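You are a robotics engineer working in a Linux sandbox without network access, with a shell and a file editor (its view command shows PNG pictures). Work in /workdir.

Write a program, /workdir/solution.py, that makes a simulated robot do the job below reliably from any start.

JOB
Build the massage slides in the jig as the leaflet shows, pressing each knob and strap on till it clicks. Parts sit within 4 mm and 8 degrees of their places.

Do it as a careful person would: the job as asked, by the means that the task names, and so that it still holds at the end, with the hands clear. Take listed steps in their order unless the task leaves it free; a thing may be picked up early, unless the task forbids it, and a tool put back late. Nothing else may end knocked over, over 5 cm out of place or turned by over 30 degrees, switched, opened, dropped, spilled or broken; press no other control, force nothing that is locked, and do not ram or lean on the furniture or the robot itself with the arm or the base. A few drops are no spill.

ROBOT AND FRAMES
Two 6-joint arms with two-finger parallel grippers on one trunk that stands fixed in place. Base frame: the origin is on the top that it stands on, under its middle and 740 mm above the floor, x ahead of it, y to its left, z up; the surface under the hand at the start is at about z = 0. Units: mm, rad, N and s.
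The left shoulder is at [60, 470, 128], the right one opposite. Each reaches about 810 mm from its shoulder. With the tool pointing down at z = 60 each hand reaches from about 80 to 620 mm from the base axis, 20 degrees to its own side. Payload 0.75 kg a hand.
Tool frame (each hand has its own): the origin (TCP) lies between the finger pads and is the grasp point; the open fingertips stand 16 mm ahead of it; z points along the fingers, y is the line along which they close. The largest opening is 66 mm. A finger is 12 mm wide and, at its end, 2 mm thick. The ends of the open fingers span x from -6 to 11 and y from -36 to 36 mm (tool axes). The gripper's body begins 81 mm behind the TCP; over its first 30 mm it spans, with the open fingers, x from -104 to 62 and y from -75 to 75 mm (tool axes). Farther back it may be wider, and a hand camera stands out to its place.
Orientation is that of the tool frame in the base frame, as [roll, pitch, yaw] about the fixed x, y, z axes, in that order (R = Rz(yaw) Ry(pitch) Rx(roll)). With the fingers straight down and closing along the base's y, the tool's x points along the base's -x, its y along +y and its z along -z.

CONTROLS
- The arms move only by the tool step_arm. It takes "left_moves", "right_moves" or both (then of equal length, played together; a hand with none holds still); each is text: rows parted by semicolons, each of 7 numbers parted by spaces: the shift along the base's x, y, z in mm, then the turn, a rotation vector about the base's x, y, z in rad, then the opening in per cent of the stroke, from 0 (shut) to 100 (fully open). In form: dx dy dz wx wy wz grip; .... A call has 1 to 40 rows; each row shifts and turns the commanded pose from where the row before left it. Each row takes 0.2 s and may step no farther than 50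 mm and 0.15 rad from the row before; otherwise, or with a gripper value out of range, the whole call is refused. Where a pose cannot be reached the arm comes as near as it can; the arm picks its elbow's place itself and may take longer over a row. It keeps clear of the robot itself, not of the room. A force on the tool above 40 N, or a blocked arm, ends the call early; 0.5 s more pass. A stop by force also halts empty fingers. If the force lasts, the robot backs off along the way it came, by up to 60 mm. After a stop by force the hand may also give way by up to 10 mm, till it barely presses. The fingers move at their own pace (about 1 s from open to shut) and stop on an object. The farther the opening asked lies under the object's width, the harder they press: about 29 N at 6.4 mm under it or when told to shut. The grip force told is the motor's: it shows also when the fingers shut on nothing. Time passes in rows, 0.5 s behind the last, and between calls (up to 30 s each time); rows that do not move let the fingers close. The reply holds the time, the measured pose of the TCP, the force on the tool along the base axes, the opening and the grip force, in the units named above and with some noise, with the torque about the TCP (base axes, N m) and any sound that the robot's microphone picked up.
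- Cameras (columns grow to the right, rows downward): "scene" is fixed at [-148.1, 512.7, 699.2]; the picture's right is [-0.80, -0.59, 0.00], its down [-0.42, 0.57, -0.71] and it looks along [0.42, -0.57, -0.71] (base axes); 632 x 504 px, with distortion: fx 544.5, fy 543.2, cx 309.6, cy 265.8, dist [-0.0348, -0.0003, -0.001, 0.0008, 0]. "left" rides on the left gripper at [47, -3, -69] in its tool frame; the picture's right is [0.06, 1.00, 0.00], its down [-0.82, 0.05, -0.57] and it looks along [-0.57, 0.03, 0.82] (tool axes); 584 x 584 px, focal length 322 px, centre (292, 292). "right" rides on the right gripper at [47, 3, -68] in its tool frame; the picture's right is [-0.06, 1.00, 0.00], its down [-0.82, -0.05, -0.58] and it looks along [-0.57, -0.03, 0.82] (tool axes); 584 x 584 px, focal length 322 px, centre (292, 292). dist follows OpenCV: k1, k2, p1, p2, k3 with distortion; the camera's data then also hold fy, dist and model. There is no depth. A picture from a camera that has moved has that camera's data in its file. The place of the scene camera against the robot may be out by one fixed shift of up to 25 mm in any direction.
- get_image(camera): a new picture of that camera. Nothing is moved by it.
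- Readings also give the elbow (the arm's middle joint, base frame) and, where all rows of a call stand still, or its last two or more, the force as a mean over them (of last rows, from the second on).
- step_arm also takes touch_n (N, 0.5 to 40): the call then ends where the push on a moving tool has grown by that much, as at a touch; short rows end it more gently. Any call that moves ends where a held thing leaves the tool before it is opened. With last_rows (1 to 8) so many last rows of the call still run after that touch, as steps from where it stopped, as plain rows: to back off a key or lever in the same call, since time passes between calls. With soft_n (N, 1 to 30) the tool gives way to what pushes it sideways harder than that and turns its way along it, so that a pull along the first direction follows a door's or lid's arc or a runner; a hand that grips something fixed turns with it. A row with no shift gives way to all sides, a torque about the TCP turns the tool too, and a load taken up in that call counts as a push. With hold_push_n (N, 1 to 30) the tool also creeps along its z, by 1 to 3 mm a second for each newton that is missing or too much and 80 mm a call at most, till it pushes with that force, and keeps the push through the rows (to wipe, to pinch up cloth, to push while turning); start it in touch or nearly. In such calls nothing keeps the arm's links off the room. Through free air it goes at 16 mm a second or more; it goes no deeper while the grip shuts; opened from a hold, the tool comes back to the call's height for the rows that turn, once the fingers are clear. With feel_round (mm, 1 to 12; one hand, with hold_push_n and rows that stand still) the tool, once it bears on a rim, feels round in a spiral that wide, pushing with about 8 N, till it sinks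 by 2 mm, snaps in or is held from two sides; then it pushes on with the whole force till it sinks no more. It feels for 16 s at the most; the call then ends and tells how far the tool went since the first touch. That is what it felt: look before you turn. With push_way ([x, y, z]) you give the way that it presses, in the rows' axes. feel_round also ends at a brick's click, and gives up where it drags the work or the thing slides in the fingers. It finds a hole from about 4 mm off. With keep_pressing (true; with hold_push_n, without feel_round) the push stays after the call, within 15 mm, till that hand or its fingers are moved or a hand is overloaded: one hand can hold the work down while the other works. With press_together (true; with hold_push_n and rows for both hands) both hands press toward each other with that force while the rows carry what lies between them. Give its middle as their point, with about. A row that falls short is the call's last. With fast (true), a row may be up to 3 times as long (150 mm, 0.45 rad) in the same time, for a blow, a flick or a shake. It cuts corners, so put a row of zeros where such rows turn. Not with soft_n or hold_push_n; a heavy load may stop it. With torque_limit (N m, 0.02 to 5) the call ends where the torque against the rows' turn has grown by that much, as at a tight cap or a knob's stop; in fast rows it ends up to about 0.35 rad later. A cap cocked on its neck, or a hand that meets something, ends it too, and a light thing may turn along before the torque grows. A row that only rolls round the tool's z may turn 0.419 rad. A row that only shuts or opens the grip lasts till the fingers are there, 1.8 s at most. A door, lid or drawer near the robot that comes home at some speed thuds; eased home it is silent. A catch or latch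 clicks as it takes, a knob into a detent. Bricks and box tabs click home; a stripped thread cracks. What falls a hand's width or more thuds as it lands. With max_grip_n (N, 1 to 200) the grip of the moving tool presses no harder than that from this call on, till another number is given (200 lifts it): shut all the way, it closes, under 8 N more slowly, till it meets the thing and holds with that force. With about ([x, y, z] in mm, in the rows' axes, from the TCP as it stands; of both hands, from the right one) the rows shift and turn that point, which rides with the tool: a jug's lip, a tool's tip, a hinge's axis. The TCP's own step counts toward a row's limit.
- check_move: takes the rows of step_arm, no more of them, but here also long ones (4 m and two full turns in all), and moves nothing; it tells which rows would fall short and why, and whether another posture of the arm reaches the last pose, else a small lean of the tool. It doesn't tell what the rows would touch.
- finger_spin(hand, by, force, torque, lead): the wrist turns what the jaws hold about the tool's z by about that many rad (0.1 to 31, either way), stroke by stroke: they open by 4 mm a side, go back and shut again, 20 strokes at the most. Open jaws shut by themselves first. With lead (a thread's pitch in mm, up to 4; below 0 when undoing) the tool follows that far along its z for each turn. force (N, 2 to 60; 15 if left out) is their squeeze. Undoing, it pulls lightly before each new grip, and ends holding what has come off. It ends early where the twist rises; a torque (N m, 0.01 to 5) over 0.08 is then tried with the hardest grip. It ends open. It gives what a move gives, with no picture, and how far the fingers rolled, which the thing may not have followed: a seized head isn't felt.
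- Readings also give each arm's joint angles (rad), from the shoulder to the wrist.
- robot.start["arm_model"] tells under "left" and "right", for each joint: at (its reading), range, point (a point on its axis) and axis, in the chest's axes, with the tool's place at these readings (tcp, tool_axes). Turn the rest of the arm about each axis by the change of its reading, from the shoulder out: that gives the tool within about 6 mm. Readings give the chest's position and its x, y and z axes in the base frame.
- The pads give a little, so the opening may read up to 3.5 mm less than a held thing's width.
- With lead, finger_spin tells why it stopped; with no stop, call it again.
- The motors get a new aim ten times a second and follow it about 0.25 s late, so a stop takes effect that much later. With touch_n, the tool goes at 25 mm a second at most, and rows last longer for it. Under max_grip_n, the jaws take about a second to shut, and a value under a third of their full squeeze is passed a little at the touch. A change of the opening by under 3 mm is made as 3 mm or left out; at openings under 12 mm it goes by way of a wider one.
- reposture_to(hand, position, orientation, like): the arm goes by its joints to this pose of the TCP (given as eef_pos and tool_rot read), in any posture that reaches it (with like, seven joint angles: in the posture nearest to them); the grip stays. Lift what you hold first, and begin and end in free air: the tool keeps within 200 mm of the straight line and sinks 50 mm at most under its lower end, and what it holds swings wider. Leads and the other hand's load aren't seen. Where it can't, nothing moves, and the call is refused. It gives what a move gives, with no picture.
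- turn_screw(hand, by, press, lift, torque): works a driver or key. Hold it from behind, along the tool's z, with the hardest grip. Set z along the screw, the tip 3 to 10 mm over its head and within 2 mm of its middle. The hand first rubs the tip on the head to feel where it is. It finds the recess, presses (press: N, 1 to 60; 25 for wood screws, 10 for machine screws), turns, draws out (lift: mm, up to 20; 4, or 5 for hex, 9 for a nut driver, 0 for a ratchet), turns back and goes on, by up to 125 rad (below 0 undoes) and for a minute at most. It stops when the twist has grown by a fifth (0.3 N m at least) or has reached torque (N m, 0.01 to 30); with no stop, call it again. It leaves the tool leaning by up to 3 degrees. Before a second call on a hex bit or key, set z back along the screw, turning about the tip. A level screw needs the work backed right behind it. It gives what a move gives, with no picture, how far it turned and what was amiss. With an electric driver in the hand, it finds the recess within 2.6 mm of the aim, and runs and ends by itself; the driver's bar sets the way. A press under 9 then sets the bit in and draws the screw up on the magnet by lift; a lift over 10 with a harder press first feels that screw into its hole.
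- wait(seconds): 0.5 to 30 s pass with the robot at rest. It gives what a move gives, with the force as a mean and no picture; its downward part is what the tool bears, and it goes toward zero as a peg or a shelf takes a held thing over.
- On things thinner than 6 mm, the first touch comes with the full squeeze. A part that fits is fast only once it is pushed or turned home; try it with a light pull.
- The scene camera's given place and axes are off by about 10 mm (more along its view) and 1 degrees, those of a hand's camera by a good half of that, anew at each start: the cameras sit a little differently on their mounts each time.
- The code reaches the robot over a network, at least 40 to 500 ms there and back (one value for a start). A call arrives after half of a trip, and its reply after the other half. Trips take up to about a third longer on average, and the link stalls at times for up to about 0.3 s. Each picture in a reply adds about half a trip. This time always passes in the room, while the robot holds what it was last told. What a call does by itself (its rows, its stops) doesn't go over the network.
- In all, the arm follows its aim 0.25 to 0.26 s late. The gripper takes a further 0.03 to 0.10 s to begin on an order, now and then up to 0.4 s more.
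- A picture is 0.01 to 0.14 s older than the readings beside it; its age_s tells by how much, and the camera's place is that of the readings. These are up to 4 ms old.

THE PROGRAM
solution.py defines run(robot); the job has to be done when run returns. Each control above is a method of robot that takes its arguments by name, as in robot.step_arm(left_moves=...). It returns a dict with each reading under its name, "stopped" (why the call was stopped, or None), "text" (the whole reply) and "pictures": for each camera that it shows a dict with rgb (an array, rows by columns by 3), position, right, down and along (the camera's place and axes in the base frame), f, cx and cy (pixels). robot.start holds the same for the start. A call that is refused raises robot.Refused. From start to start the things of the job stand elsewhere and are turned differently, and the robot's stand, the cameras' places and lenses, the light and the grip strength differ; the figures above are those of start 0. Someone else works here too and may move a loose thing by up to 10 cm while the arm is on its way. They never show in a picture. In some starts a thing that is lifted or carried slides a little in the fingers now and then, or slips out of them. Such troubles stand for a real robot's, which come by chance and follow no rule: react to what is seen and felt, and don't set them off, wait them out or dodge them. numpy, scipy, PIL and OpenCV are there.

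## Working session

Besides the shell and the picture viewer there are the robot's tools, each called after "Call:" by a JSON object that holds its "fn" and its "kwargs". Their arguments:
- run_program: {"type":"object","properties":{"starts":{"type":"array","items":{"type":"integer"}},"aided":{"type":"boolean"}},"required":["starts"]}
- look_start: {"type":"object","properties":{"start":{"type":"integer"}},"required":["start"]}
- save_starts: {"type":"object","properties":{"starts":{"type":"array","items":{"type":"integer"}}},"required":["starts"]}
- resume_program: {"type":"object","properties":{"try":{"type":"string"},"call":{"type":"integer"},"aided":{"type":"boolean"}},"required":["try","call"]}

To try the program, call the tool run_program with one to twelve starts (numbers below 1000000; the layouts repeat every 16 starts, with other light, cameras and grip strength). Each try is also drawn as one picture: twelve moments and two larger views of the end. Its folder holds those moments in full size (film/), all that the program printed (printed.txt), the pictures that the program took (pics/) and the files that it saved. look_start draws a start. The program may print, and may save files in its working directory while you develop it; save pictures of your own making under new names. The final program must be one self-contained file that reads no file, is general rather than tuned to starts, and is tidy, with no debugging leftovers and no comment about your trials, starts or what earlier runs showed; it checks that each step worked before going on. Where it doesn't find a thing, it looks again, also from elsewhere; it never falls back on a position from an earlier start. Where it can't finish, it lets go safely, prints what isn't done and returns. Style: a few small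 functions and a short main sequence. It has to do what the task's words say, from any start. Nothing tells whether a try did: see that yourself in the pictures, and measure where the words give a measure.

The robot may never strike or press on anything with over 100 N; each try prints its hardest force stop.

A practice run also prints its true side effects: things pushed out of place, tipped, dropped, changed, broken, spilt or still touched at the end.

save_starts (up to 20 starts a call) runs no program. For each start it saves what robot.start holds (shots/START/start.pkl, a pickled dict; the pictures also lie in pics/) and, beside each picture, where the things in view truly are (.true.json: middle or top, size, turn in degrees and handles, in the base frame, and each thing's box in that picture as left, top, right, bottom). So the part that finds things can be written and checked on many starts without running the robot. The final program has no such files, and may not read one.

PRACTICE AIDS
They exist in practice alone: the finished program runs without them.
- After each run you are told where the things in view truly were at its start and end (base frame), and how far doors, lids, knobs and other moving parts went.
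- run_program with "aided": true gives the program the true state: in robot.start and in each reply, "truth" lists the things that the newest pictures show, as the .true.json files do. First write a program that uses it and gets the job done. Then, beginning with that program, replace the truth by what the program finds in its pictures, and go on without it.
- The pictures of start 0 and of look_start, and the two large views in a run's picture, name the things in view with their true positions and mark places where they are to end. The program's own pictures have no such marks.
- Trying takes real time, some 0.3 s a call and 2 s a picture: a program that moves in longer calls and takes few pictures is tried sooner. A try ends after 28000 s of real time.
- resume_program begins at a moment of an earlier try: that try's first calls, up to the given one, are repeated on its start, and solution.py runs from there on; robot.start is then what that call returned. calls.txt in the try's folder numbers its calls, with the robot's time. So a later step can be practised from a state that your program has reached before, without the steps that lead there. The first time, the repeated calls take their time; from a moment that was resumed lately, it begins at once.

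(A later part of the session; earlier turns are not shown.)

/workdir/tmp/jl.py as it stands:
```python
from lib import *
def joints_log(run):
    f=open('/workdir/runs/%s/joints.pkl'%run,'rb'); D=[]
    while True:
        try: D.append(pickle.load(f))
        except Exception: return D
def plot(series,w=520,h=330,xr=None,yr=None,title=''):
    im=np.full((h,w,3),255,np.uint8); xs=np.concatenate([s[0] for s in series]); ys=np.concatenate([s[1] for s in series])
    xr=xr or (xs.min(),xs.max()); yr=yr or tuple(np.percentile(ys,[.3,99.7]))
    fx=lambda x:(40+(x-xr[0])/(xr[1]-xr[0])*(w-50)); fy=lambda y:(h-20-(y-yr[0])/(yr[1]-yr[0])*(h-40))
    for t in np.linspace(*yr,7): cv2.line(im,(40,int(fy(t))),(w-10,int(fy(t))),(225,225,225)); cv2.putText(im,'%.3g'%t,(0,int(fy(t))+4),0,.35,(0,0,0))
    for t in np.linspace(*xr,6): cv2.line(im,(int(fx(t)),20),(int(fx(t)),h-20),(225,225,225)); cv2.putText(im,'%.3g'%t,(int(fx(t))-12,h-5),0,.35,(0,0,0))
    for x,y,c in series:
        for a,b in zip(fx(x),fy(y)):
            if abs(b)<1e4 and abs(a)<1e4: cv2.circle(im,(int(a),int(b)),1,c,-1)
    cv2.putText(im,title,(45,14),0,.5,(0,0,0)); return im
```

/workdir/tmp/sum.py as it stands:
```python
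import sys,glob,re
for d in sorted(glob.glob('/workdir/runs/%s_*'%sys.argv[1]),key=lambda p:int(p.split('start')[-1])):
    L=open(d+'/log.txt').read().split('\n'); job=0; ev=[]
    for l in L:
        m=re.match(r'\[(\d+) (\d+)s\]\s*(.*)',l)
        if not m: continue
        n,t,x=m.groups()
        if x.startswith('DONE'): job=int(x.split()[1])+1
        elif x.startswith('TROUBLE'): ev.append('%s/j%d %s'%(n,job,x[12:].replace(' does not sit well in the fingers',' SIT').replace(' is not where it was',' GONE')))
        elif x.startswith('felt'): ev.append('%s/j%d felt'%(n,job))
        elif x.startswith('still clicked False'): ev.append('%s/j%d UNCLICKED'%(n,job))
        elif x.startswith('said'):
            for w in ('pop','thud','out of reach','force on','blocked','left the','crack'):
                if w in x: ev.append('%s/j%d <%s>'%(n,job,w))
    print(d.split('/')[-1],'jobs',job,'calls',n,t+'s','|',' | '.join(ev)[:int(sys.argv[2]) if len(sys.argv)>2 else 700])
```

```bash
cd /workdir/src; cat vis.py models.py
```

```text
# ---------------------------------------------------------------- pictures and model fitting

BRIGHT, DARK, WARM = (1 / 3, 1 / 3, 1 / 3), (-1 / 3, -1 / 3, -1 / 3), (1, 0, -1)
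ANY_CHANGE = np.eye(3) - 0.2
TONES = {       # conditions on a pixel's shares of red, green and blue and on its brightness
    'tan': lambda r, g, b, v: [(r - b - 0.27) / 0.1, (g - 0.75) / 0.08, (r - g - 0.05) / 0.05],
    'dark': lambda r, g, b, v: [(85 - v) / 20, (0.35 - abs(r - b)) / 0.1],
    'red': lambda r, g, b, v: [(r - g - 0.6) / 0.2, (0.25 - g + b) / 0.1],
    'green': lambda r, g, b, v: [(g - r - 0.3) / 0.15],
    'white': lambda r, g, b, v: [(0.03 - b + r) / 0.04, (0.2 - r + b) / 0.05, (v - 120) / 25],
    'tray': lambda r, g, b, v: [(b - r - 0.06) / 0.04, (0.4 - b + r) / 0.1, (v - 75) / 15, (175 - v) / 15]}
Fit = namedtuple('Fit', 'pose share count weight shot')


class Shot:
    """A hand camera's picture, balanced so that the table looks grey, with the camera's pose in the base frame."""

    def __init__(self, pic, arm, q):
        self.arm, self.q, self.opening, self.raw = arm, q, arm.opening, pic['rgb']
        self.f, self.centre = pic['f'], np.array([pic['cx'], pic['cy']]) - 0.5
        self.develop()

    def develop(self):
        """Apply what is known by now about the arm and its camera."""
        self.tool = self.arm.true_pose(self.q)
        self.pose = self.tool @ self.arm.mount
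        self.free = np.ones(self.raw.shape[:2], np.uint8)
        for s in (-1, 1):
            corners = self.pixels(self.tool, finger_points(self.opening, s)).astype(np.int32)
            cv2.fillConvexPoly(self.free, cv2.convexHull(corners), 0)
        self.free = cv2.erode(self.free, np.ones((7, 7), np.uint8), borderValue=0)
        self.rgb = self.raw / np.float32(self.arm.white)
        self.rgb *= 185 / np.percentile(self.rgb[self.free > 0][::7].mean(1), 80)

    def without(self, shapes):
        """The same picture with some (solid, pose) left out."""
        other = copy(self)
        hidden = sum((solid.mask(self, T) for solid, T in shapes), np.zeros_like(self.free))
        other.free = self.free * (cv2.dilate(hidden, np.ones((7, 7), np.uint8)) == 0)
        return other

    def tone(self, name):
        """How far each pixel is of that tone, from -1 to 1; 0 where the fingers are in the way."""
        rgb = cv2.GaussianBlur(self.rgb, (0, 0), 1.0)
        v = rgb.mean(2)
        return (np.clip(np.min(TONES[name](*np.moveaxis(rgb, 2, 0) / (v + 8), v), 0), -1, 1) * self.free).astype(np.float32)

    def pixels(self, T, pts):
        """Pixels of points given in the frame T."""
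        p = apply(inv(self.pose) @ T, pts)
        return np.clip(p[..., :2] / np.maximum(p[..., 2:], 1.0) * self.f + self.centre, -3e3, 3e3)

    def at(self, image, uv, border=cv2.BORDER_REPLICATE):
        uv = uv.astype(np.float32)
        return cv2.remap(image, uv[..., 0], uv[..., 1], cv2.INTER_LINEAR, borderMode=border)

    def sees(self, uv):
        u, v = np.moveaxis(np.rint(uv).astype(int).clip(0, np.array(self.free.shape[::-1]) - 1), -1, 0)
        return self.free[v, u] > 0

    def on_plane(self, uv, z):
        ray = self.pose[:3, :3] @ np.r_[(np.asarray(uv) - self.centre) / self.f, 1]
        return self.pose[:3, 3] + ray * (z - self.pose[2, 3]) / min(ray[2], -1e-3)

    def from_above(self, image, z, xs, ys):
        """The image as it would lie on the level z, on a grid of x (rows) and y (columns)."""
        pts = np.stack(np.broadcast_arrays(xs[:, None], ys[None], z), -1)
        return self.at(image, self.pixels(np.eye(4), pts), cv2.BORDER_CONSTANT)


class Solid:
    """A closed surface, given as a grid of points that wraps round in both directions."""

    def __init__(self, grid, spacing=2.5):
        self.grid = g = np.asarray(grid, float)
        self.quads = np.stack([g, np.roll(g, -1, 0), np.roll(g, (-1, -1), (0, 1)), np.roll(g, -1, 1)], 2)
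        self.normals = np.cross(self.quads[:, :, 2] - self.quads[:, :, 0], self.quads[:, :, 3] - self.quads[:, :, 1])
        self.spacing = spacing

    def mask(self, shot, T):
        mask = np.zeros(shot.free.shape, np.uint8)
        for quad in (shot.pixels(T, self.quads[norm(self.normals) > 1e-6]) * 8).astype(np.int32):
            cv2.fillConvexPoly(mask, quad, 1, shift=3)
        return mask

    def contour(self, shot, T):
        """Points and tangents of the outline as seen, running so that the inside is on the first side."""
        eye = (inv(T) @ shot.pose)[:3, 3]
        front = ((eye - self.quads.mean(2)) * self.normals).sum(2) > 1e-9
        a, b = [], []
        for axis in (0, 1):
            edge = front != np.roll(front, 1, axis)
            a.append(self.grid[edge])
            b.append(np.roll(self.grid, -1, 1 - axis)[edge])
        a, b = np.vstack(a), np.vstack(b)
        pts, tangents = along_segments(a, b, self.spacing)
        uv, normal = image_normals(shot, T, pts, tangents)
        mask = self.mask(shot, T)
        first, second = (shot.at(mask, (uv + s * normal)[None])[0] > 0 for s in (-2, 2))
        keep = first != second
        return pts[keep], (tangents * np.where(first, 1, -1)[:, None])[keep]


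def along_segments(a, b, spacing):
    count = np.ceil(np.linalg.norm(b - a, axis=1) / spacing - 0.05).astype(int)
    i = np.repeat(np.arange(len(a)), count)
    t = (np.arange(len(i)) - np.repeat(np.cumsum(count) - count, count) + 0.5) / count[i]
    d = (b - a)[i]
    return a[i] + t[:, None] * d, d / np.linalg.norm(d, axis=1)[:, None]


def along_loop(loop, spacing):
    return along_segments(loop, np.roll(loop, -1, 0), spacing)


def image_normals(shot, T, pts, tangents):
    """Pixels and unit normals; the normals point outward for a loop that runs anticlockwise as seen."""
    uv = shot.pixels(T, pts)
    d = shot.pixels(T, pts + 0.1 * tangents) - uv
    return uv, np.c_[-d[:, 1], d[:, 0]] / (np.linalg.norm(d, axis=1)[:, None] + 1e-9)


def find_marks(shot, T, pts, tangents, weights, is_line, reach):
    """Look across each model point for a dark line, or for an edge where the weighted colour falls outward.

    With a matrix of weights, any change of colour counts as an edge."""
    uv, normal = image_normals(shot, T, pts, tangents)
    seen = shot.sees(uv - 3 * normal) & shot.sees(uv + 3 * normal)
    pts, uv, normal = pts[seen], uv[seen], normal[seen]
    if not len(pts):
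        return pts, uv, normal, np.zeros(0, bool)
    step = np.arange(-reach - 4, reach + 4.1, 0.5)
    line = uv[:, None] + step[None, :, None] * normal[:, None]
    side = (normal[:, ::-1] * [1, -1])[:, None]
    rgb = sum(shot.at(shot.rgb, line + k * side) for k in (-1, 0, 1)) / 3
    level = ndimage.maximum_filter1d(rgb.mean(2), 11, axis=1) + 10
    tone = rgb @ np.float32(weights)
    slope = ndimage.gaussian_filter1d(tone, 2.0, axis=1, order=2 if is_line else 1)
    signal = (norm(slope) if slope.ndim == 3 else slope if is_line else -slope) / level
    if is_line:
        before, after = (np.roll(tone, k, 1) - tone for k in (-6, 6))
        signal *= ndimage.maximum_filter1d(np.minimum(before, after) > 0.35 * np.maximum(before, after), 3, axis=1)
    weak = 0.0015 if is_line else 0.008
    signal = (signal * shot.sees(line))[:, 7:-7]
    i = np.clip((signal * (1 - 0.4 * (step[7:-7] / reach) ** 2)).argmax(1), 1, signal.shape[1] - 2)
    rows = np.arange(len(pts))
    for _ in range(2):
        i = np.clip(i + np.sign(signal[rows, i + 1] - signal[rows, i - 1]).astype(int)
                    * (np.maximum(signal[rows, i + 1], signal[rows, i - 1]) > signal[rows, i]), 1, signal.shape[1] - 2)
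    a, b, c = (signal[rows, i + k] for k in (-1, 0, 1))
    shift = step[7:-7][i] + 0.25 * np.clip((a - c) / np.minimum(a - 2 * b + c, -1e-9), -1, 1)
    return pts, uv + shift[:, None] * normal, normal, (b >= a) & (b >= c) & (b > weak)


def fit(shot, T, marks, leeway, reaches, axes=np.eye(3)):
    """Refine the pose T of a model. `leeway` holds the spread allowed in shift along and turn about `axes`.

    Gives the pose, the share of the visible marks that agree with it, how many do, and how firmly they fix it."""
    start = T
    root = np.kron(np.eye(2), T[:3, :3].T @ axes) / leeway
    stiff = root @ root.T
    for reach in reaches:
        found = [find_marks(shot, T, *m, reach) for m in marks(shot, T) if len(m[0])]
        if sum(f[3].sum() for f in found) < 6:
            return Fit(start, 0.0, 0, None, shot)
        pts, goal, normal, ok = (np.concatenate(x) for x in zip(*found))
        for scale in reach * np.array([0.6, 0.35, 0.2, 0.15]):
            C = inv(shot.pose) @ T
            p = apply(C, pts)
            miss = ((goal - shot.pixels(T, pts)) * normal).sum(1)
            g = np.c_[normal, -(normal * p[:, :2]).sum(1) / p[:, 2]] * shot.f / p[:, 2:] @ C[:3, :3]
            J = np.c_[g, np.cross(pts, g)]
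            w = ok / (1 + (miss / (scale + 0.2)) ** 2) ** 2 / (1 + reach / 4) ** 2
            weight = J.T @ (w[:, None] * J) + stiff
            T = T @ nudge(np.linalg.solve(weight, J.T @ (w * miss) - stiff @ gap(start, T)))
    good = ok & (abs(miss) < np.maximum(1.2, 0.7 * shot.f / p[:, 2]))
    return Fit(T, good.mean(), int(good.sum()), weight, shot)


def search(shots, probes, near, spread, yaws, cell, count=1):
    """Slide and turn a pattern over the table. `probes` holds (tone, points on one level, weight).

    Gives the best few (score, pose); a pattern that is wholly in view and right scores 1."""
    half = int(max(norm(pts[:, :2]).max() for _, pts, _ in probes) / cell) + 1
    steps = cell * np.arange(-half - spread // cell, half + spread // cell + 1)
    tones = {name: [np.dstack([s.tone(name), s.free]) for s in shots] for name in {p[0] for p in probes}}
    views = [sum(s.from_above(tone, pts[0, 2], near[0] + steps, near[1] + steps) for s, tone in zip(shots, tones[name]))
             for name, pts, _ in probes]
    views = [view[..., 0] / np.maximum(view[..., 1], 1) for view in views]
    scores = np.zeros((len(yaws), len(steps) - 2 * half, len(steps) - 2 * half), np.float32)
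    for (k, yaw), (view, (_, pts, weight)) in product(enumerate(yaws), zip(views, probes)):
        kernel = np.zeros((2 * half + 1,) * 2, np.float32)
        np.add.at(kernel, tuple((np.rint(pts @ rot(Z, yaw).T / cell).astype(int) + half).T[:2]), weight / len(pts))
        scores[k] += cv2.matchTemplate(view, kernel, cv2.TM_CCORR)
    scores /= sum(abs(p[2]) for p in probes)
    best, found = scores.max(0), []
    for _ in range(count):
        i, j = np.unravel_index(best.argmax(), best.shape)
        place = (near[0] + steps[half + i], near[1] + steps[half + j], 0)
        found.append((float(best[i, j]), frame(place, rot(Z, yaws[scores[:, i, j].argmax()]))))
        best[np.hypot(*np.ogrid[-i:len(best) - i, -j:len(best) - j]) < half] = -1
    return found


# ---------------------------------------------------------------- the parts

MIRROR = {'right': 1, 'left': -1}

# A right sole, seen from above with the toe toward +y; its origin lies in its top face.
SOLE_HEIGHT = 22.0
PEGS = [(0, -94.5, 'red'), (0, -58.5, 'green'), (-4, -24.5, 'white'), (4, 8.5, 'green'),
        (-17, 42.5, 'red'), (17, 42.5, 'green'), (-16, 83.5, 'red'), (18, 79.5, 'white')]
RING_RADIUS = {'red': 13.86, 'green': 11.6, 'white': 9.86}
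SLOT_X, SLOT_Y, SLOT_HALF = 36.45, 40.5, (2.47, 20.45)
SEAM = np.array([
    (0, -118.5), (9.9, -117.9), (19, -113.9), (24.8, -105.9), (28, -96.4), (28.9, -86.5), (28.2, -76.5),
    (27.2, -66.6), (26.5, -56.6), (26.1, -46.6), (27.1, -36.7), (28.3, -26.8), (29.7, -16.9), (32, -7.2),
    (34.9, 2.4), (37.9, 11.9), (41, 21.4), (42.6, 31.3), (42.9, 41.2), (43.1, 51.2), (42.6, 61.2), (41.4, 71.1),
    (39.4, 80.9), (36.3, 90.4), (31.5, 99.2), (25.2, 106.9), (17.3, 112.9), (8, 116.4), (-1.9, 117.4),
    (-11.9, 116.8), (-21.3, 113.6), (-29.3, 107.7), (-35.3, 99.7), (-39.3, 90.6), (-41.7, 80.9), (-42.9, 71),
    (-43.4, 61), (-43.2, 51), (-42.8, 41), (-42.1, 31.1), (-40.2, 21.3), (-36.9, 11.9), (-33.6, 2.5), (-30.3, -7),
    (-27.9, -16.7), (-26.6, -26.6), (-25.8, -36.5), (-25.1, -46.5), (-25.6, -56.5), (-26.7, -66.4),
    (-27.9, -76.3), (-28.4, -86.3), (-27.7, -96.3), (-24.7, -105.8), (-19, -113.8), (-9.9, -117.8)])


def sole_loop(foot, grow=0.0, z=0.0):
    """The printed seam of a sole, anticlockwise, moved outward by `grow`."""
    p = (SEAM * [MIRROR[foot], 1])[::MIRROR[foot]]
    d = np.roll(p, -1, 0) - np.roll(p, 1, 0)
    p = p + grow * d[:, ::-1] * [1, -1] / np.linalg.norm(d, axis=1)[:, None]
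    return np.c_[p, np.full(len(p), z)]


def box_loop(x, y, half, z=0.0):
    return np.array([(x + a * half[0], y + b * half[1], z) for a, b in ((-1, -1), (1, -1), (1, 1), (-1, 1))])


def circle(x, y, radius, count=28):
    a = np.arange(count) * 2 * np.pi / count
    return (np.c_[x + radius * np.cos(a), y + radius * np.sin(a), 0 * a], np.c_[-np.sin(a), np.cos(a), 0 * a])


def joined(parts):
    return tuple(np.vstack(x) for x in zip(*parts))


def moved(pts, x=0.0, y=0.0, z=0.0):
    return np.asarray(pts, float) + (x, y, z)


# The jig; its origin lies in the middle of the board's top, and its axes are those of the soles in it.
JIG_HEIGHT, JIG_HALF, POCKET_X = 10.0, (124.6, 134.0), 55.4
RIMS = [Solid([moved(sole_loop(foot, grow, z), POCKET_X * MIRROR[foot])
               for grow, z in ((4.2, 0), (4.2, 6.6), (10.2, 6.6), (10.2, 0))], 5) for foot in MIRROR]


def both_pockets(grow, z):
    return np.vstack([moved(sole_loop(foot, grow, z), POCKET_X * MIRROR[foot]) for foot in MIRROR])


JIG_PROBES = [('dark', both_pockets(7.2, 15), 2), ('dark', both_pockets(-8, 10), -1), ('tan', both_pockets(-12, 10), 1),
              ('tan', along_loop(box_loop(0, 0, (140, 150)), 10)[0], -1)]


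def far_side(shot, T, pts, tangents):
    far = np.cross(pts - (inv(T) @ shot.pose)[:3, 3], tangents)[:, 2] > 0
    return pts[far], tangents[far]


def jig_marks(shot, T, rough=False):
    board = far_side(shot, T, *along_loop(box_loop(0, -0.6, JIG_HALF), 8))
    return [(*rim.contour(shot, T), DARK, False) for rim in RIMS] + [(*board, WARM, False)]


# The leaflet stands on its lower edge and leans back; its origin lies under the middle of that edge.
LEAFLET_FACE = frame(R=rot(X, np.radians(60)))
LEAFLET_PROBES = [('tan', apply(LEAFLET_FACE, [(x + dx, up, 0) for x in xs for dx in dxs]), weight)
                  for up, xs, dxs, weight in ((70, (-150, -50, 50, 150), (-25, -10, 10, 25), 1),
                                              (200, (-150, -50, 50, 150), (-25, -10, 10, 25), 1),
                                              (70, (-200, -100, 0, 100, 200, -250, 250), (0,), -0.8),
                                              (200, (-200, -100, 0, 100, 200, -250, 250), (0,), -0.8),
                                              (140, (-150, -50, 50, 150), (-25, 0, 25), -0.4))]


def leaflet_marks(shot, T):
    a = [(x, 14, 0) for x in range(-200, 201, 100)] + [(-200, up, 0) for up in (14, 144, 275)]
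    b = [(x, 275, 0) for x in range(-200, 201, 100)] + [(200, up, 0) for up in (14, 144, 275)]
    return [(*along_segments(apply(LEAFLET_FACE, a), apply(LEAFLET_FACE, b), 8), BRIGHT, True)]
```

```bash
cd /workdir; cat src/exp7.py; cat tmp/pr.py tmp/pr2.py; cat tmp/plans.py; cat tmp/lib.py; ls runs | tail -30
```

```text
def run(robot):
    robot = Logged(robot)
    bench = Bench(robot)
    rng = np.random.default_rng(int(abs(robot.start['left_eef_pos'][0]) * 10))
    out = []
    def probe(arm, T):
        top = raised(T, 130)
        here = forward(arm.side, arm.aim)
        mid = frame((T[0, 3] * 0.3 + here[0, 3] * 0.7, T[1, 3] * 0.7 + here[1, 3] * 0.3, 200), T[:3, :3])
        q = np.linspace(arm.aim, arm.joints(top), 13)[1:]
        P = list(forward(arm.side, q)) + [raised(T, h) for h in np.arange(120, -1, -10)]
        rows, a = [], here
        for b in P:
            rows.append([*(b[:3, 3] - a[:3, 3]), *turn_of(b[:3, :3] @ a[:3, :3].T), 100]); a = b
        try:
            r = robot._r.check_move(**{arm.side + '_moves': '; '.join(' '.join('%.5f' % v for v in row) for row in rows)})
            text = r['text']
        except robot.Refused as e:
            text = 'REFUSED ' + str(e)
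        out.append((arm.side, np.array(P), text))
    for arm in bench.arms:
        bench.park(arm)
    for arm in bench.arms:
        m = -MIRROR[arm.side]
        bench.go(arm, frame((300, m * 400, 220), tool_down(0)), 10)
        n = 0
        while n < 300:
            if n % 2:
                w, r = rng.uniform(-1.7, 1.6), rng.uniform(120, 260)
                p = SHOULDER[arm.side] * (1, 1, 0) + (r * np.cos(w), m * r * np.sin(w), 20)
            else:
                p = np.array((rng.uniform(50, 200), m * rng.uniform(-260, 160), 20))
            T = frame(p, tool_down(rng.uniform(-np.pi, np.pi), rng.choice([0, 0, -0.3, -0.6, -0.9, 0.7])))
            if min(arm.slack(T), arm.slack(raised(T, 130))) > 0:
                probe(arm, T); n += 1
        bench.park(arm)
        dump('probe.pkl', out)
    print(out[0][2])
from jl import *
import re
from collections import Counter
D=sum((pickle.load(open('../runs/021_start%d/probe.pkl'%n,'rb')) for n in (13,28)),[])
if __name__=='__main__':
    print(Counter(re.sub(r'[-\d.]+','N',t)[:110] for _,_,t in D).most_common(6))
    print([t for _,_,t in D if 'body' in t][0][:700])
S=[]   # side, pose, bad
for side,P,t in D:
    m=re.search(r'short: row ([\d, ]+) \(row (\d+): ([^;]*)',t)
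    first=int(m[2])-1 if m else len(P)
    if m and 'body' not in m[3]: continue
    for i in range(11,min(first+1,len(P))): S.append((side,P[i],i==first))
    if first<11: S.append((side,P[first],True))
side=np.array([s[0] for s in S]); T=np.array([s[1] for s in S]); bad=np.array([s[2] for s in S])
if __name__=='__main__':
    ims=[]; balls=hand_balls(66)
    for sd in ('left','right'):
        k=side==sd; sh=SHOULDER[sd]; Q=inverse(sd,T[k]); b=bad[k]; P=T[k][:,:3,3]
        ims.append(plot([(P[~b,1],P[~b,0],(0,170,0)),(P[b,1],P[b,0],(255,0,0))],title=sd+' y,x',w=780))
        own=norm((P-sh)[:,:2])<270
        c=clearance(T[k],balls,FIXTURES[1:])
        ims.append(plot([(Q[~b&own,2],c[~b&own],(0,170,0)),(Q[b&own,2],c[b&own],(255,0,0))],title='own: bend vs clearance',w=390))
        ims.append(plot([(Q[~b&~own,0],c[~b&~own],(0,170,0)),(Q[b&~own,0],c[b&~own],(255,0,0))],title='far: waist vs clearance',w=390))
    save('m.png',np.vstack([np.hstack(ims[:3]),np.hstack(ims[3:])]))
from pr import *
sh=np.array([SHOULDER[s] for s in side]); own=norm((T[:,:3,3]-sh)[:,:2])<275
L=T[own].copy(); L[:,:2,3]-=sh[own][:,:2]; b=bad[own]
balls=hand_balls(66); P=apply(L,balls[:,:3])
def cl(r,h,balls=balls):
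    P=apply(L,balls[:,:3]); d=np.stack([norm(P[...,:2])-r,P[...,2]-h],-1)
    return norm(np.maximum(d,0))+np.minimum(d.max(-1),0)-balls[:,3]
for r,h in product((70,85,100),(130,150,170,200,240)):
    c=cl(r,h).min(1); m=np.percentile(c[b],99); print(r,h,'margin',m.round(1),c[b].max().round(1),'good lost',(c[~b]<m).mean().round(3))
c=cl(85,170); i=c.argmin(1)
for k in np.unique(i[b]): print(balls[k],(i[b]==k).sum(),np.percentile(c.min(1)[b&(i==k)],[0,50,100]),np.percentile(c.min(1)[~b&(i==k)],[0,5]) if (~b&(i==k)).any() else '')
far=~own; Q=np.array([inverse(s,t) for s,t in zip(side[far],T[far])]); w=abs(Q[:,0]); b=bad[far]
for half in (45,55,65):
  for wl in (1.5,1.58,1.65):
    c=clearance(T[far],balls,[box(frame(),(-half,-half,0),(half,half,900))]); ok=(c>0)&(w<wl); print(half,wl,'bad passed',(ok&b).sum(),'good lost',(~ok&~b).mean().round(2))
from lib import *
def layout(n):
    st=pickle.load(open('/workdir/shots/%d/start.pkl'%n,'rb')); return st
for run in ('018_start0','018_start5','018_start13'):
    D=states(run)[0]; K={**KINDS,'leaflet':LEAFLET}
    b=Bench.__new__(Bench); b.dice=np.random.default_rng(0); b.arms=[]
    for v in D['arms']: a=Arm.__new__(Arm); vars(a).update(v); b.arms.append(a)
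    b.things=[Thing(K[n],p) for n,p,_ in D['things'] if 'knob' not in n]; b.jig=b.all(JIG)[0]
    for foot,k in SOLES.items(): b.all(k)[0].pose=b.jig.pose@frame((POCKET_X*MIRROR[foot],0,SOLE_HEIGHT))
    for t,foot in zip(sorted(b.all(STRAP),key=lambda t:t.at[1]),SOLES):
        goal=b.all(SOLES[foot])[0].pose@frame((0,SLOT_Y,0)); out=[]; t0=time.time()
        for _ in range(6):
            task=(b.arms,STRAP,t.pose,goal); h=first_hop(*task,[],b.obstacles(t)) or first_hop(*task,b.free_stops(t),b.obstacles(t))
            if not h: out.append('NONE'); break
            out.append((h.arm.side[0],[g is h.grip for g in STRAP.grips].index(True),h.target[:3,3].round().tolist())); t.pose=h.target
            if h.last: break
        print(run,foot,out,round(time.time()-t0))
import sys,pickle,json,glob,time
def LOG(*a): pass
def KEEP(*a,**k): pass
def JOINTS(*a): pass
def near_truth(t): return None
for _p in ('kin','vis','models','arm','kinds','calib','plan','world','work'): exec(open('/workdir/src/%s.py'%_p).read())
np.set_printoptions(suppress=True,linewidth=200,precision=2)
def loadpic(path):
    p=json.load(open(path.replace('.png','.json'))); p['rgb']=cv2.imread(path)[...,::-1].copy(); return p
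def save(name,rgb): cv2.imwrite('/workdir/tmp/'+name,np.clip(rgb,0,255).astype(np.uint8)[...,::-1])
def tile(ims,n):
    h=max(i.shape[0] for i in ims); w=max(i.shape[1] for i in ims)
    ims=[np.pad(i,((0,h-i.shape[0]),(0,w-i.shape[1]),(0,0))) for i in ims]
    ims+= [np.zeros_like(ims[0])]*(-len(ims)%n)
    return np.vstack([np.hstack(ims[i:i+n]) for i in range(0,len(ims),n)])
def fake_arm(d):
    a=Arm.__new__(Arm); a.side=d['side']; a.errors=d['errors'].copy(); a.mount=d['mount']; a.white=d['white']; a.opening=d['opening']; a.sag=np.zeros(6); a.sightings=[]; return a
def unpack(d,arm=None):
    a=arm or fake_arm(d); a.opening=d['opening']
    s=Shot(dict(rgb=d['rgb'],f=322.1,cx=292.,cy=292.),a,d['q']); s.truth=d['truth']; s.n=d['n']; s.side=d['side']; s.d=d
    return s
def survey(n):
    D=pickle.load(open('/workdir/runs/%s_start%d/shots.pkl'%('008' if n<4 else '009',n),'rb'))
    arms={d['side']:fake_arm(d) for d in D}
    return [unpack(d,arms[d['side']]) for d in D],arms
def mosaic(shots,xr=(-50,800),yr=(-900,900),s=0.8,z=5):
    xs=np.arange(xr[1],xr[0],-1/s); ys=np.arange(yr[1],yr[0],-1/s)
    Y,X=np.meshgrid(ys,xs); P=np.stack([X,Y,0*X+z],-1)
    out=np.zeros(X.shape+(3,)); best=np.full(X.shape,1e9)
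    for sh in shots:
        uv=sh.pixels(np.eye(4),P); ok=sh.at(sh.free,uv,cv2.BORDER_CONSTANT)>0
        d=np.linalg.norm(P-sh.pose[:3,3],axis=-1); ok&=(d<best)&(apply(inv(sh.pose),P)[...,2]>10)
        out[ok]=sh.at(sh.rgb,uv)[ok]; best[ok]=d[ok]
    return out.clip(0,255)
def draw(shot,T,marks,im=None,c=(0,255,0),k=1):
    im=cv2.resize(shot.rgb.clip(0,255).astype(np.uint8),None,fx=k,fy=k,interpolation=cv2.INTER_CUBIC) if im is None else im
    for m in marks(shot,T):
        if len(m[0]):
            for u in (shot.pixels(T,m[0])+.5)*k-.5: cv2.circle(im,tuple((u*4).round().astype(int).tolist()),2,c,-1,cv2.LINE_AA,2)
    return im
def crop(im,uv,r):
    u,v=int(uv[0]),int(uv[1]); im=np.pad(im,((r,r),(r,r),(0,0))); u=min(max(u,0),im.shape[1]-2*r); v=min(max(v,0),im.shape[0]-2*r); return im[v:v+2*r,u:u+2*r]
def calibrated(n,verbose=False):
    S,arms=survey(n); best=(0,None); F=[]
    for i,s in enumerate(S):
        sc,T=search([s],JIG_PROBES,(330,0),520,np.radians(np.arange(-120,-59,5)),5)[0]
        if sc>.2:
            f=fit(s,raised(T,10),jig_marks,[15,15,15,.06,.06,.06],(10,10,6,4,3,2)); F.append(f); best=max(best,(sc,i,f.pose))
    for f in F:
        if norm(f.pose[:2,3]-best[2][:2,3])<150: note(f)
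    jig=calibrate(arms.values(),best[2])
    for s in S: s.develop()
    return S,arms,jig
def load(run,name='shots.pkl'):
    D=pickle.load(open(glob.glob('/workdir/runs/%s/'%run)[0]+name,'rb')); return [unpack(d) for d in D]
KINDS={k.name:k for k in [*SOLES.values(),*KNOBS.values(),STRAP,JIG,TRAY]}
def kept(run,test=lambda d:True):
    f=open(glob.glob('/workdir/runs/%s/'%run)[0]+'kept.pkl','rb'); out=[]
    while True:
        try: d=pickle.load(f)
        except Exception: return out
        if test(d):
            d['rgb']=cv2.imdecode(d['jpg'],1); s=unpack(d); s.kind=KINDS[d['kind']]; s.T=d['pose']; s.tag=d['tag']; s.masked=copy(s); s.masked.free=cv2.imdecode(d['free'],0); out.append(s)

def marks_of(s):
    if s.d.get('squash') is None or s.d['squash'][0] is None: return s.kind.marks
    sc=np.ones(4); k=s.d['opening']/s.d['squash'][1]; sc[s.d['squash'][0]]=max(.47,k) if k<.85 else 1
    return lambda shot,T: [(p*sc[:3],t*sc[:3],*l) for p,t,*l in s.kind.marks(shot,T*sc)]
def draw_found(s,T,marks,k=1):
    im=cv2.resize(s.rgb.clip(0,255).astype(np.uint8),None,fx=k,fy=k,interpolation=cv2.INTER_CUBIC)
    for m in marks(s.masked,T):
        if not len(m[0]): continue
        pts,goal,n,ok=find_marks(s.masked,T,*m,2)
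        if not len(pts): continue
        uv=s.pixels(T,pts); z=apply(inv(s.pose)@T,pts)[:,2]; good=ok&(abs(((goal-uv)*n).sum(1))<np.maximum(1.2,.7*s.f/z))
        for u,g in zip((uv+.5)*k-.5,good): cv2.circle(im,tuple((u*4).round().astype(int).tolist()),4,(0,255,0) if g else (255,0,255),-1,cv2.LINE_AA,2)
    return im
def states(run):
    f=open(glob.glob('/workdir/runs/%s/'%run)[0]+'states.pkl','rb'); D=[]
    while True:
        try: D.append(pickle.load(f))
        except Exception: return D
010_start9
011_start9
012_start9
013_start15
013_start9
014_start9
015_start9
016_start9
017_start9
018_start0
018_start13
018_start5
019_start1
019_start13
019_start14
019_start6
020_start13
020_start17
020_start18
020_start19
020_start20
020_start22
020_start23
020_start24
020_start26
020_start27
020_start28
020_start30
021_start13
021_start28
```

```bash
cd /workdir/tmp; python3 sum.py 020 | cut -c1-220 | head -120
```

```text
020_start13 jobs 19 calls 706 927s | 706/j19 <out of reach>
020_start17 jobs 20 calls 779 1027s | 262/j6 felt | 264/j6 felt | 265/j6 red knob did not click | 296/j6 felt | 297/j6 felt | 298/j6 red knob did not click | 337/j6 felt | 627/j17 felt
020_start18 jobs 20 calls 798 1002s | 160/j2 felt | 271/j6 felt | 285/j7 <left the> | 285/j7 right arm was stopped | 305/j7 fingers shut beside the red knob | 327/j7 fingers shut beside the red knob | 453/j11 green knob 
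020_start19 jobs 20 calls 767 1052s | 344/j8 felt | 729/j19 strap GONE
020_start20 jobs 20 calls 787 996s | 447/j13 fingers shut beside the green knob | 560/j16 felt | 561/j16 felt | 562/j16 white knob did not click | 688/j18 felt
020_start22 jobs 20 calls 786 928s | 609/j17 felt | 779/j19 felt
020_start23 jobs 20 calls 776 1008s | 86/j0 right sole GONE
020_start24 jobs 20 calls 711 1004s | 273/j6 felt
020_start26 jobs 20 calls 810 1013s | 211/j4 felt | 300/j7 felt | 417/j11 felt | 419/j11 felt | 420/j11 green knob did not click | 485/j12 felt | 519/j13 felt | 520/j13 felt | 521/j13 green knob did not click | 674/j17 f
020_start27 jobs 20 calls 726 1026s | 
020_start28 jobs 0 calls 116 429s | 87/j0 <out of reach> | 88/j0 right arm was stopped | 93/j0 <out of reach> | 94/j0 right arm was stopped | 99/j0 <out of reach> | 100/j0 right arm was stopped | 104/j0 <out of reach> | 
020_start30 jobs 20 calls 739 928s | 642/j18 felt | 643/j18 felt
```

```bash
cd /workdir/tmp; cat ins.py; python3 pr2.py | cut -c1-160
```

```text
import sys,glob,re,numpy as np
from collections import Counter
num=lambda s:[float(x) for x in re.findall(r'-?\d+\.?\d*(?:e-?\d+)?',s)]
C=Counter(); rows=[]
for d in sorted(sum((glob.glob('/workdir/runs/%s_*'%r) for r in sys.argv[1:] if r[0]!='-'),[])):
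    cur=None
    for l in open(d+'/log.txt'):
        m=re.match(r'\[(\d+) (\d+)s\]\s*(.*)',l.replace('np.int64',''))
        if not m: continue
        n,t,x=m.groups()
        if x.startswith('plan') and 'inf' not in x:
            g=re.search(r'grip \(\((\d)\), \((\d+)\)\) to (\d+)',x); cur=dict(run=d.split('/')[-1],n=n,kind=x.split()[1],arm=g[1],grip=int(g[2]),last=g[3]=='1',felt=0,down=[],held=[])
        elif not cur: continue
        elif x.startswith('felt'): cur['felt']+=1
        elif x.startswith('down'): cur['down'].append(num(x))
        elif x.startswith('held'): cur['held'].append(num(x))
        elif x.startswith('gripped'): cur['gr']=num(x)
        elif x.startswith(('DONE','TROUBLE')):
            cur['out']='ok' if x.startswith('DONE') else x[8:]
            if cur['last'] and cur['down'] and cur['kind'] not in('left','right'):
                C[(cur['kind'] if cur['kind']=='strap' else 'knob',cur['grip'],'direct' if not cur['felt'] and cur['out']=='ok' else 'felt' if cur['out']=='ok' else 'FAIL')]+=1; rows.append(cur)
            cur=None
for k in sorted(C): print(k,C[k])
if '-v' in sys.argv:
  for r in rows:
    if r['felt']: print(r['run'],r['n'],r['kind'],'arm',r['arm'],'grip',r['grip'],r['out'][-9:],'held',r['held'][-1][7:10],'|',' '.join('(%.1f %.1f %.1f F%d)'%(*d[1:4],d[6]) for d in r['down']))
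70 130 margin 37.9 41.0 good lost 0.21
70 150 margin 37.9 41.0 good lost 0.259
70 170 margin 37.9 39.8 good lost 0.297
70 200 margin 37.7 39.8 good lost 0.331
70 240 margin 37.7 39.8 good lost 0.349
85 130 margin 23.2 26.0 good lost 0.197
85 150 margin 22.9 26.0 good lost 0.248
85 170 margin 22.9 24.8 good lost 0.288
85 200 margin 22.7 24.8 good lost 0.326
85 240 margin 22.7 24.8 good lost 0.348
100 130 margin 8.7 11.0 good lost 0.18
100 150 margin 7.9 11.0 good lost 0.233
100 170 margin 7.9 9.8 good lost 0.277
100 200 margin 7.9 9.8 good lost 0.32
100 240 margin 7.7 9.8 good lost 0.348
[ 3. 35. 13.  3.] 2 [15.42 19.16 22.9 ] [15.42 32.08]
[ 3. 39.  0.  8.] 1 [24.8 24.8 24.8] [24.8  38.54]
[  0.  45. -20.  14.] 3 [-2.25 10.06 13.58] [-25.19 -14.84]
[  0.  53. -50.  22.] 37 [-45.25 -15.26  20.74] [-43.76 -15.03]
[   0.   55. -100.   25.] 30 [-32.47  -4.47  21.6 ] [-25.35   2.29]
[  40.   30. -100.   22.] 20 [-40.44 -13.44  10.59] [-32.43 -18.02]
[ -84.   12. -105.   25.] 6 [-50.   -16.62  13.38] [-40.   -15.92]
[  3. -35.  13.   3.] 1 [5.02 5.02 5.02] [ 5.02 30.85]
[  3. -39.   0.   8.] 1 [2.75 2.75 2.75] [ 2.75 34.22]
[  0. -45. -20.  14.] 6 [-3.87 21.5  22.92] [-22.02 -10.5 ]
[  0. -53. -50.  22.] 43 [-39.66 -17.37  17.59] [-35.01 -19.27]
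[   0.  -55. -100.   25.] 29 [-28.52  -0.78  20.88] [-28.15  -0.91]
[  40.  -30. -100.   22.] 13 [-38.29 -16.46   2.18] [-38.29  -7.4 ]
[ -84.  -12. -105.   25.] 7 [-50.    -9.87  24.19] [-36.92 -18.63]
[ 50.   0. -80.  14.] 8 [-39.06 -15.83  -4.  ] [-40.07 -22.35]
[ -45.    0. -100.   25.] 1 [-24.92 -24.92 -24.92] [-15.   -12.32]
[ -60.    0. -145.   40.] 8 [-33.06 -18.75  13.41] [-33.06 -31.91]
[   0.    0. -150.   45.] 1 [-6.79 -6.79 -6.79] [-4.55 -2.35]
[   0.    0. -205.   48.] 1 [-4.97 -4.97 -4.97] [-16.99  -6.53]
45 1.5 bad passed 2 good lost 0.4
45 1.58 bad passed 2 good lost 0.37
45 1.65 bad passed 3 good lost 0.35
55 1.5 bad passed 0 good lost 0.44
55 1.58 bad passed 0 good lost 0.42
55 1.65 bad passed 1 good lost 0.42
65 1.5 bad passed 0 good lost 0.52
65 1.58 bad passed 0 good lost 0.51
65 1.65 bad passed 0 good lost 0.51
```

```bash
cd /workdir/tmp; cat l.sh; ./l.sh 020_start17 | sed -n '/^\[23[0-9]/,/^\[30[0-9]/p' | cut -c1-150 | head -90
```

```text
#!/bin/bash
# l.sh RUN [grep -v pattern]
cat /workdir/runs/$1/log.txt | grep "^\[" | grep -v "${2:-zzzz}" | grep -v "Traceback\|still clicked True" | sed 's/^\[\([0-9]*\) [0-9]*s\]/\1/; s/np.int64//g; s/array//g' | awk '{$1=$1};1' | cut -c1-${3:-170}
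```

```bash
cd /workdir/tmp; python3 ins.py 020 -v | cut -c1-250; ./l.sh 020_start27 | awk '$1>=225 && $1<=285' | cut -c1-130
```

```text
('knob', 0, 'FAIL') 2
('knob', 0, 'direct') 133
('knob', 0, 'felt') 6
('knob', 1, 'FAIL') 3
('knob', 1, 'direct') 23
('knob', 1, 'felt') 5
('knob', 2, 'direct') 7
('knob', 2, 'felt') 1
('knob', 3, 'direct') 1
('strap', 0, 'direct') 15
('strap', 0, 'felt') 3
('strap', 1, 'direct') 3
020_start17 240 red arm 0 grip 1 not click held [2.9, -0.34, 21.76] | (-0.7 -0.4 10.3 F2) (-0.3 -1.4 9.0 F3) (0.4 -0.9 6.7 F8) (0.5 -1.7 6.6 F11)
020_start17 277 red arm 0 grip 1 not click held [2.26, -0.29, 21.14] | (-0.6 -0.4 9.6 F2) (-0.4 -0.6 7.4 F0) (0.3 -0.7 6.8 F8) (0.8 -1.3 6.6 F10)
020_start17 314 red arm 0 grip 0 ok held [4.51, -0.11, 20.65] | (-0.1 0.7 7.3 F0) (-0.3 -0.4 6.7 F6) (0.1 -0.9 6.5 F11) (0.6 -1.9 6.5 F11)
020_start17 610 white arm 0 grip 0 ok held [3.99, 0.02, 19.41] | (-0.2 0.5 8.2 F2) (-0.2 0.6 7.7 F2) (0.3 -1.0 7.5 F6) (0.8 -1.8 7.2 F13)
020_start18 135 red arm 1 grip 0 ok held [2.66, 0.0, 19.63] | (1.4 1.4 10.0 F2) (0.1 0.5 7.9 F2) (-0.1 0.8 7.1 F8) (1.0 2.0 6.3 F12)
020_start18 250 red arm 1 grip 1 ok held [2.28, -0.08, 19.75] | (-0.6 -0.9 8.2 F0) (2.2 -0.1 8.3 F1) (1.6 -0.5 7.1 F5) (1.9 -0.1 7.0 F10)
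020_start18 492 green arm 1 grip 1 ok held [4.78, -0.02, 21.09] | (0.6 -0.9 9.5 F3) (0.5 -0.7 9.0 F4) (0.6 0.2 8.4 F11)
020_start19 324 green arm 1 grip 0 ok held [1.31, 0.0, 19.89] | (0.4 -0.3 8.6 F2) (0.9 -0.6 7.1 F1) (2.1 1.4 6.8 F4) (2.6 2.4 6.0 F11)
020_start20 538 white arm 0 grip 0 not click held [2.43, 0.03, 19.3] | (-0.3 0.4 9.4 F0) (-0.3 0.2 9.4 F0) (-1.2 -2.3 8.1 F2) (-0.6 -2.9 7.1 F12)
020_start20 667 strap arm 1 grip 0 ok held [2.17, -0.08, 60.13] | (0.1 0.5 16.0 F2) (0.3 0.1 13.3 F2) (0.0 -0.1 12.5 F13) (0.3 0.2 12.5 F11)
020_start22 587 white arm 1 grip 0 ok held [2.45, 0.07, 22.48] | (0.1 -1.5 8.0 F0) (0.5 -0.9 7.3 F1) (1.6 0.9 6.2 F5) (1.8 1.1 6.0 F8)
020_start22 742 strap arm 1 grip 0 ok held [2.47, -0.96, 64.95] | (1.3 1.3 18.4 F1) (0.3 1.1 14.5 F0) (0.1 1.6 13.3 F4) (0.2 2.9 13.1 F7)
020_start24 247 red arm 0 grip 1 ok held [2.71, -0.2, 20.9] | (0.2 -0.4 11.4 F2) (0.7 -0.6 9.4 F2) (1.5 -1.9 6.8 F11) (1.8 -2.3 6.7 F10)
020_start26 191 red arm 1 grip 0 ok held [1.54, -0.15, 20.56] | (-1.1 -0.7 8.2 F0) (0.2 -0.5 8.0 F1) (1.1 1.3 6.4 F8) (1.7 2.1 5.4 F9) (1.7 2.2 5.4 F10)
020_start26 274 red arm 0 grip 2 ok held [6.2, 0.1, 19.69] | (-0.6 -0.7 8.4 F1) (-0.9 -0.4 6.5 F5) (-0.4 -0.8 6.5 F7) (0.9 -1.6 6.4 F7)
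020_start26 397 green arm 0 grip 0 not click held [4.63, -0.21, 19.85] | (-0.8 0.9 7.4 F1) (-0.6 -0.6 7.1 F0) (-0.5 -1.5 6.8 F10) (-0.4 -2.2 6.5 F12)
020_start26 459 green arm 0 grip 1 ok held [4.73, 0.06, 20.15] | (0.6 -0.7 12.7 F0) (-2.1 -1.5 9.0 F0) (-0.6 -0.7 7.6 F3) (-0.2 -0.8 7.5 F7)
020_start26 491 green arm 0 grip 1 not click held [5.32, 0.04, 20.26] | (0.7 0.8 8.9 F2) (-0.5 -0.8 8.1 F2) (0.0 -2.2 6.4 F10) (-0.1 -2.5 6.4 F11)
020_start26 652 white arm 0 grip 1 ok held [4.68, -0.12, 19.08] | (-0.7 -1.0 12.6 F0) (0.3 0.1 9.5 F1) (0.7 -0.8 9.9 F0) (1.1 -0.7 6.6 F7)
020_start30 622 strap arm 1 grip 0 ok held [3.53, -1.53, 56.71] | (-0.8 -0.4 14.0 F-1) (0.1 0.1 13.9 F3) (0.7 0.4 12.2 F2) (0.9 0.5 11.3 F10) (1.2 0.6 11.2 F18)
227 gripped 22.6 [ 0.1 -1.3 7.2] [-0.56 0.12 -0.03 0. 0. 0. ]
229 held 1.0 [ 0.01 0.24 -0.85 -0. 0. -0. ] [ 3.38 -0.19 20.68] open 22.6
232 held 0.86 [-0.07 0.16 0. -0. 0. 0. ] [ 3.56 -0.17 20.68] open 22.6
232 base 1.0 140 [ 1.51 -0.02 -0.22 -0. 0. -0. ]
235 held 0.88 [ 0.03 -0.01 0. -0. 0. 0. ] [ 3.53 -0.15 20.68] open 22.6
235 base 1.0 106 [-0.05 -0.07 -0.1 -0. 0. -0. ]
236 down 9.5 [0.31 1.14 6.51] [ 1.7 -3.2 2.1]
237 down 7.5 [-0.24 0.97 6.22] [-1.4 5.5 -0.5]
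238 down 5.0 [-0.27 0.95 2.31] [ 2.5 -5.4 1.9]
239 down 2.5 [ 0.3 -0.11 4.31] [-3.1 10.4 -1.4]
240 down 0.0 [ 0.55 -0.37 2.9 ] [ 0.2 -1.6 3.5]
241 push [ 0.24 -0.06 0.2 ] [ 1.6 -1.7 10.1]
242 push [ 0.15 -0.18 0. ] [ 2.8 -6.9 17. ]
243 push [ 0.14 -0.18 0.01] [ 0.5 -1.2 15. ]
244 said: ['heard: snap']
244 push [ 0.23 -0.28 -0.79] [ 3.3 -7.6 22.6]
249 DONE 5 red knob
249 plan red knob 0 cost 1.99 1.94 grip ((0), (2)) to 1 [365.78 -63.87 30.32] -90.49
251 lying red knob 0.95 74 [-0.25 0.46 -0.04 0. 0. -0. ] truth (([-2.58, 0.82, -0.09]), 0)
256 gripped 22.6 [-2.5 1.6 1.4] [-2.09 0.28 0.21 0. -0. -0. ]
258 held 0.91 [-0.9 1.7 -0.07 -0. -0. 0. ] [ 6.6 -0.12 20.3 ] open 22.6
260 held 0.89 [-0.12 -0.04 -0.01 -0. -0. 0. ] [ 6.63 -0.23 20.3 ] open 22.6
260 base 1.0 278 [-1.27 0.38 0.23 0.01 0. 0.01]
265 held 0.8 [ 0.1 0.01 0.02 -0. -0. -0. ] [ 6.58 -0.14 20.3 ] open 22.6
265 base 0.99 249 [ 0.11 -0.32 -0. 0. -0. -0. ]
266 down 9.5 [-0.63 -0.4 9.32] [ 1.5 -1. 1.7]
267 down 7.5 [-0.03 0.05 7.22] [ 1. -2.1 1.8]
268 down 5.0 [ 0.22 -0.14 6.11] [ 0.2 -1.7 6.3]
269 down 2.5 [0.26 0.73 2.3 ] [-3.3 5.5 3.7]
270 down 0.0 [0.46 0.63 2.2 ] [-6.6 11.3 4.6]
271 push [0.29 0.61 1.61] [-2.9 5.7 9.4]
272 said: ['heard: snap']
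272 push [0.05 0.91 0.73] [-2.9 4.7 15. ]
277 DONE 6 red knob
277 plan red knob 0 cost 1.96 2.16 grip ((0), (2)) to 1 [406.95 -61.61 30.88] -90.18
279 lying red knob 0.92 72 [ 0.03 0.79 -0.05 0. 0. -0. ] truth (([-2.75, 0.17, -0.08]), 0)
282 gripped 22.6 [-2.5 3.3 0.8] [-0.37 -0.44 0.35 0. 0. -0.01]
284 held 1.0 [-0.39 0.64 -1.24 0. 0. -0. ] [ 4.91 -0.1 21.96] open 22.6
```

```bash
cd /workdir/tmp; tail -22 ../runs/020_start13/log.txt | cut -c1-330; grep -h "said" ../runs/020_start28/log.txt | cut -c1-400 | head -5; tail -3 ../runs/020_start28/log.txt | cut -c1-300; grep -c "still clicked False" ../runs/020*/log.txt | grep -v ":0"; grep -h "pop" ../runs/02*/log.txt | head
```

```text
    arm.run(route(arm, goal, balls, self.obstacles(load)), within)
    ~~~~~~~^^^^^^^^^^^^^^^^^^^^^^^^^^^^^^^^^^^^^^^^^^^^^^^^^^^^^^^
  File "solution.py", line 554, in run
    if not self.follow(path):
           ~~~~~~~~~~~^^^^^^
  File "solution.py", line 516, in follow
    done = self.send(aims)
  File "solution.py", line 503, in send
    self.take_aim()
    ~~~~~~~~~~~~~^^
  File "solution.py", line 451, in take_aim
    self.read(self.robot.reposture_to(hand=self.side, position=position, orientation=orientation, like=like))
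              ~~~~~~~~~~~~~~~~~~~~~~~^^^^^^^^^^^^^^^^^^^^^^^^^^^^^^^^^^^^^^^^^^^^^^^^^^^^^^^^^^^^^^^^^^^^^^^
  File "solution.py", line 1367, in call
    r = getattr(self._r, name)(**k); self.n += 1
           ~~~~~~~~~~~~^^
Refused: it found no way there; nothing moved

[87 417s]    said: ["right hand out of reach, approached as far as the arm can: row 3 (row 3: the arm would meet the robot's body; short by 13.0 mm and 0.0 rad)"]
[93 419s]    said: ["right hand out of reach, approached as far as the arm can: row 3 (row 3: the arm would meet the robot's body; short by 7.0 mm and 0.0 rad)"]
[99 421s]    said: ["right hand out of reach, approached as far as the arm can: row 3 (row 3: the arm would meet the robot's body; short by 6.0 mm and 0.0 rad)"]
[104 423s]    said: ["right hand out of reach, approached as far as the arm can: row 2 (row 2: the arm would meet the robot's body; short by 5.0 mm and 0.0 rad)"]
[110 426s]    said: ["right hand out of reach, approached as far as the arm can: row 3 (row 3: the arm would meet the robot's body; short by 14.0 mm and 0.0 rad)"]
Refused: it found no way there; nothing moved
```

```bash
cd /workdir/tmp; ./l.sh 020_start18 | awk '$1>=276 && $1<=350' | cut -c1-170; ./l.sh 020_start18 | awk '$1>=440 && $1<=470' | cut -c1-170
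```

```text
277 DONE 6 red knob
277 plan red knob 0 cost 1.94 2.14 grip ((1), (2)) to 1 [ 408.75 -106.23 29.41] -90.11
281 lying red knob 0.91 71 [-0.85 0.26 -0.05 -0. 0. 0. ] truth (([-2.86, -3.35, -0.08]), 0)
284 gripped 20.6 [-1.9 -4.5 9.3] [-2.02 -1.86 -1.11 0. -0.01 0. ]
285 said: ['stopped in row 2 (right hand): the held thing left the tool; the commanded pose is now the measured one']
285 TROUBLE the right arm was stopped
290 hunt ['red knob'] [377.53 93.8 0. ]
296 found red knob [391.73 109.31 12.13] 1.0 74 truth (([-3.73, -2.31, -0.13]), 0)
296 plan red knob 0 cost 3.65 3.99 grip ((1), (3)) to 1 [ 408.75 -106.23 29.41] -90.11
302 lying red knob 0.85 71 [-1.83 0.88 -0.07 -0. 0. 0. ] truth (([-1.91, -3.19, -0.07]), 0)
305 gripped 0.0 [-1.5 -3. 3.3] [-4.86 0.37 -1.64 -0. -0.02 -0. ]
305 TROUBLE the fingers shut beside the red knob
309 hunt ['red knob'] [390.94 113.61 0. ]
314 found red knob [396.45 120.68 12.15] 0.78 58 truth (([-3.45, -2.68, -0.15]), 0)
314 plan red knob 0 cost 3.65 3.99 grip ((1), (3)) to 1 [ 408.75 -106.23 29.41] -90.11
321 lying red knob 0.83 65 [-1.31 -0.3 -0.07 -0. 0. 0. ] truth (([-2.15, -2.38, -0.08]), 0)
327 gripped 0.0 [-1. -1.1 1.4] [-0.21 -1.21 -0.03 0. -0. 0. ]
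327 TROUBLE the fingers shut beside the red knob
331 hunt ['red knob'] [396.2 119.47 0. ]
336 found red knob [411.37 138.37 8.14] 1.0 74 truth (([-4.37, -2.37, 3.86]), 0)
336 plan red knob 0 cost 4.24 4.41 grip ((0), (3)) to 1 [ 408.75 -106.23 29.41] -90.11
338 lying red knob 0.78 65 [ 0.93 -7.02 0.03 0. -0. -0. ] truth (([-5.3 , 4.65, 3.83]), 0)
347 gripped 22.0 [ 4.6 -0.2 24.9] [-3.31 0.85 -3.69 -0.01 -0.01 -0.01]
440 down 9.5 [-1.18 -0.01 8.74] [0.7 0.2 1.3]
441 down 7.5 [-0.06 0.47 7.68] [0.3 1.1 2.4]
442 down 5.0 [0.23 0.54 5.37] [-1.2 -2.1 3.7]
443 down 2.5 [ 0.07 -0.07 3.08] [-0.3 0.5 3.7]
444 down 0.0 [ 0.04 -0.29 1.37] [-5. -3.6 6.3]
445 push [ 0.14 -0.26 1.08] [-2.5 -1.6 12.2]
446 said: ['heard: snap']
446 push [-0.07 -0.58 0.18] [-2.3 -2.4 14.6]
451 DONE 10 green knob
451 plan green knob 0 cost 0.04 0.07 grip ((1), (0)) to 1 [267.85 -91.71 31.05] -89.98
453 lying green knob 0.94 59 [-3.3 17.4 0.01 0. 0. -0. ] truth (([-3.76, -3.12, -0.29]), 0)
453 TROUBLE the green knob has been moved
453 plan green knob 0 cost 0.91 0.07 grip ((1), (0)) to 1 [267.85 -91.71 31.05] -89.98
458 lying green knob 0.96 69 [-0.88 1.84 -0.01 -0. 0. 0. ] truth (([-2.88, -4.96, -0.28]), 0)
469 gripped 18.5 [-3.2 -7.2 -0.9] [-0.25 0.21 -0.13 -0. -0.01 0. ]
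```

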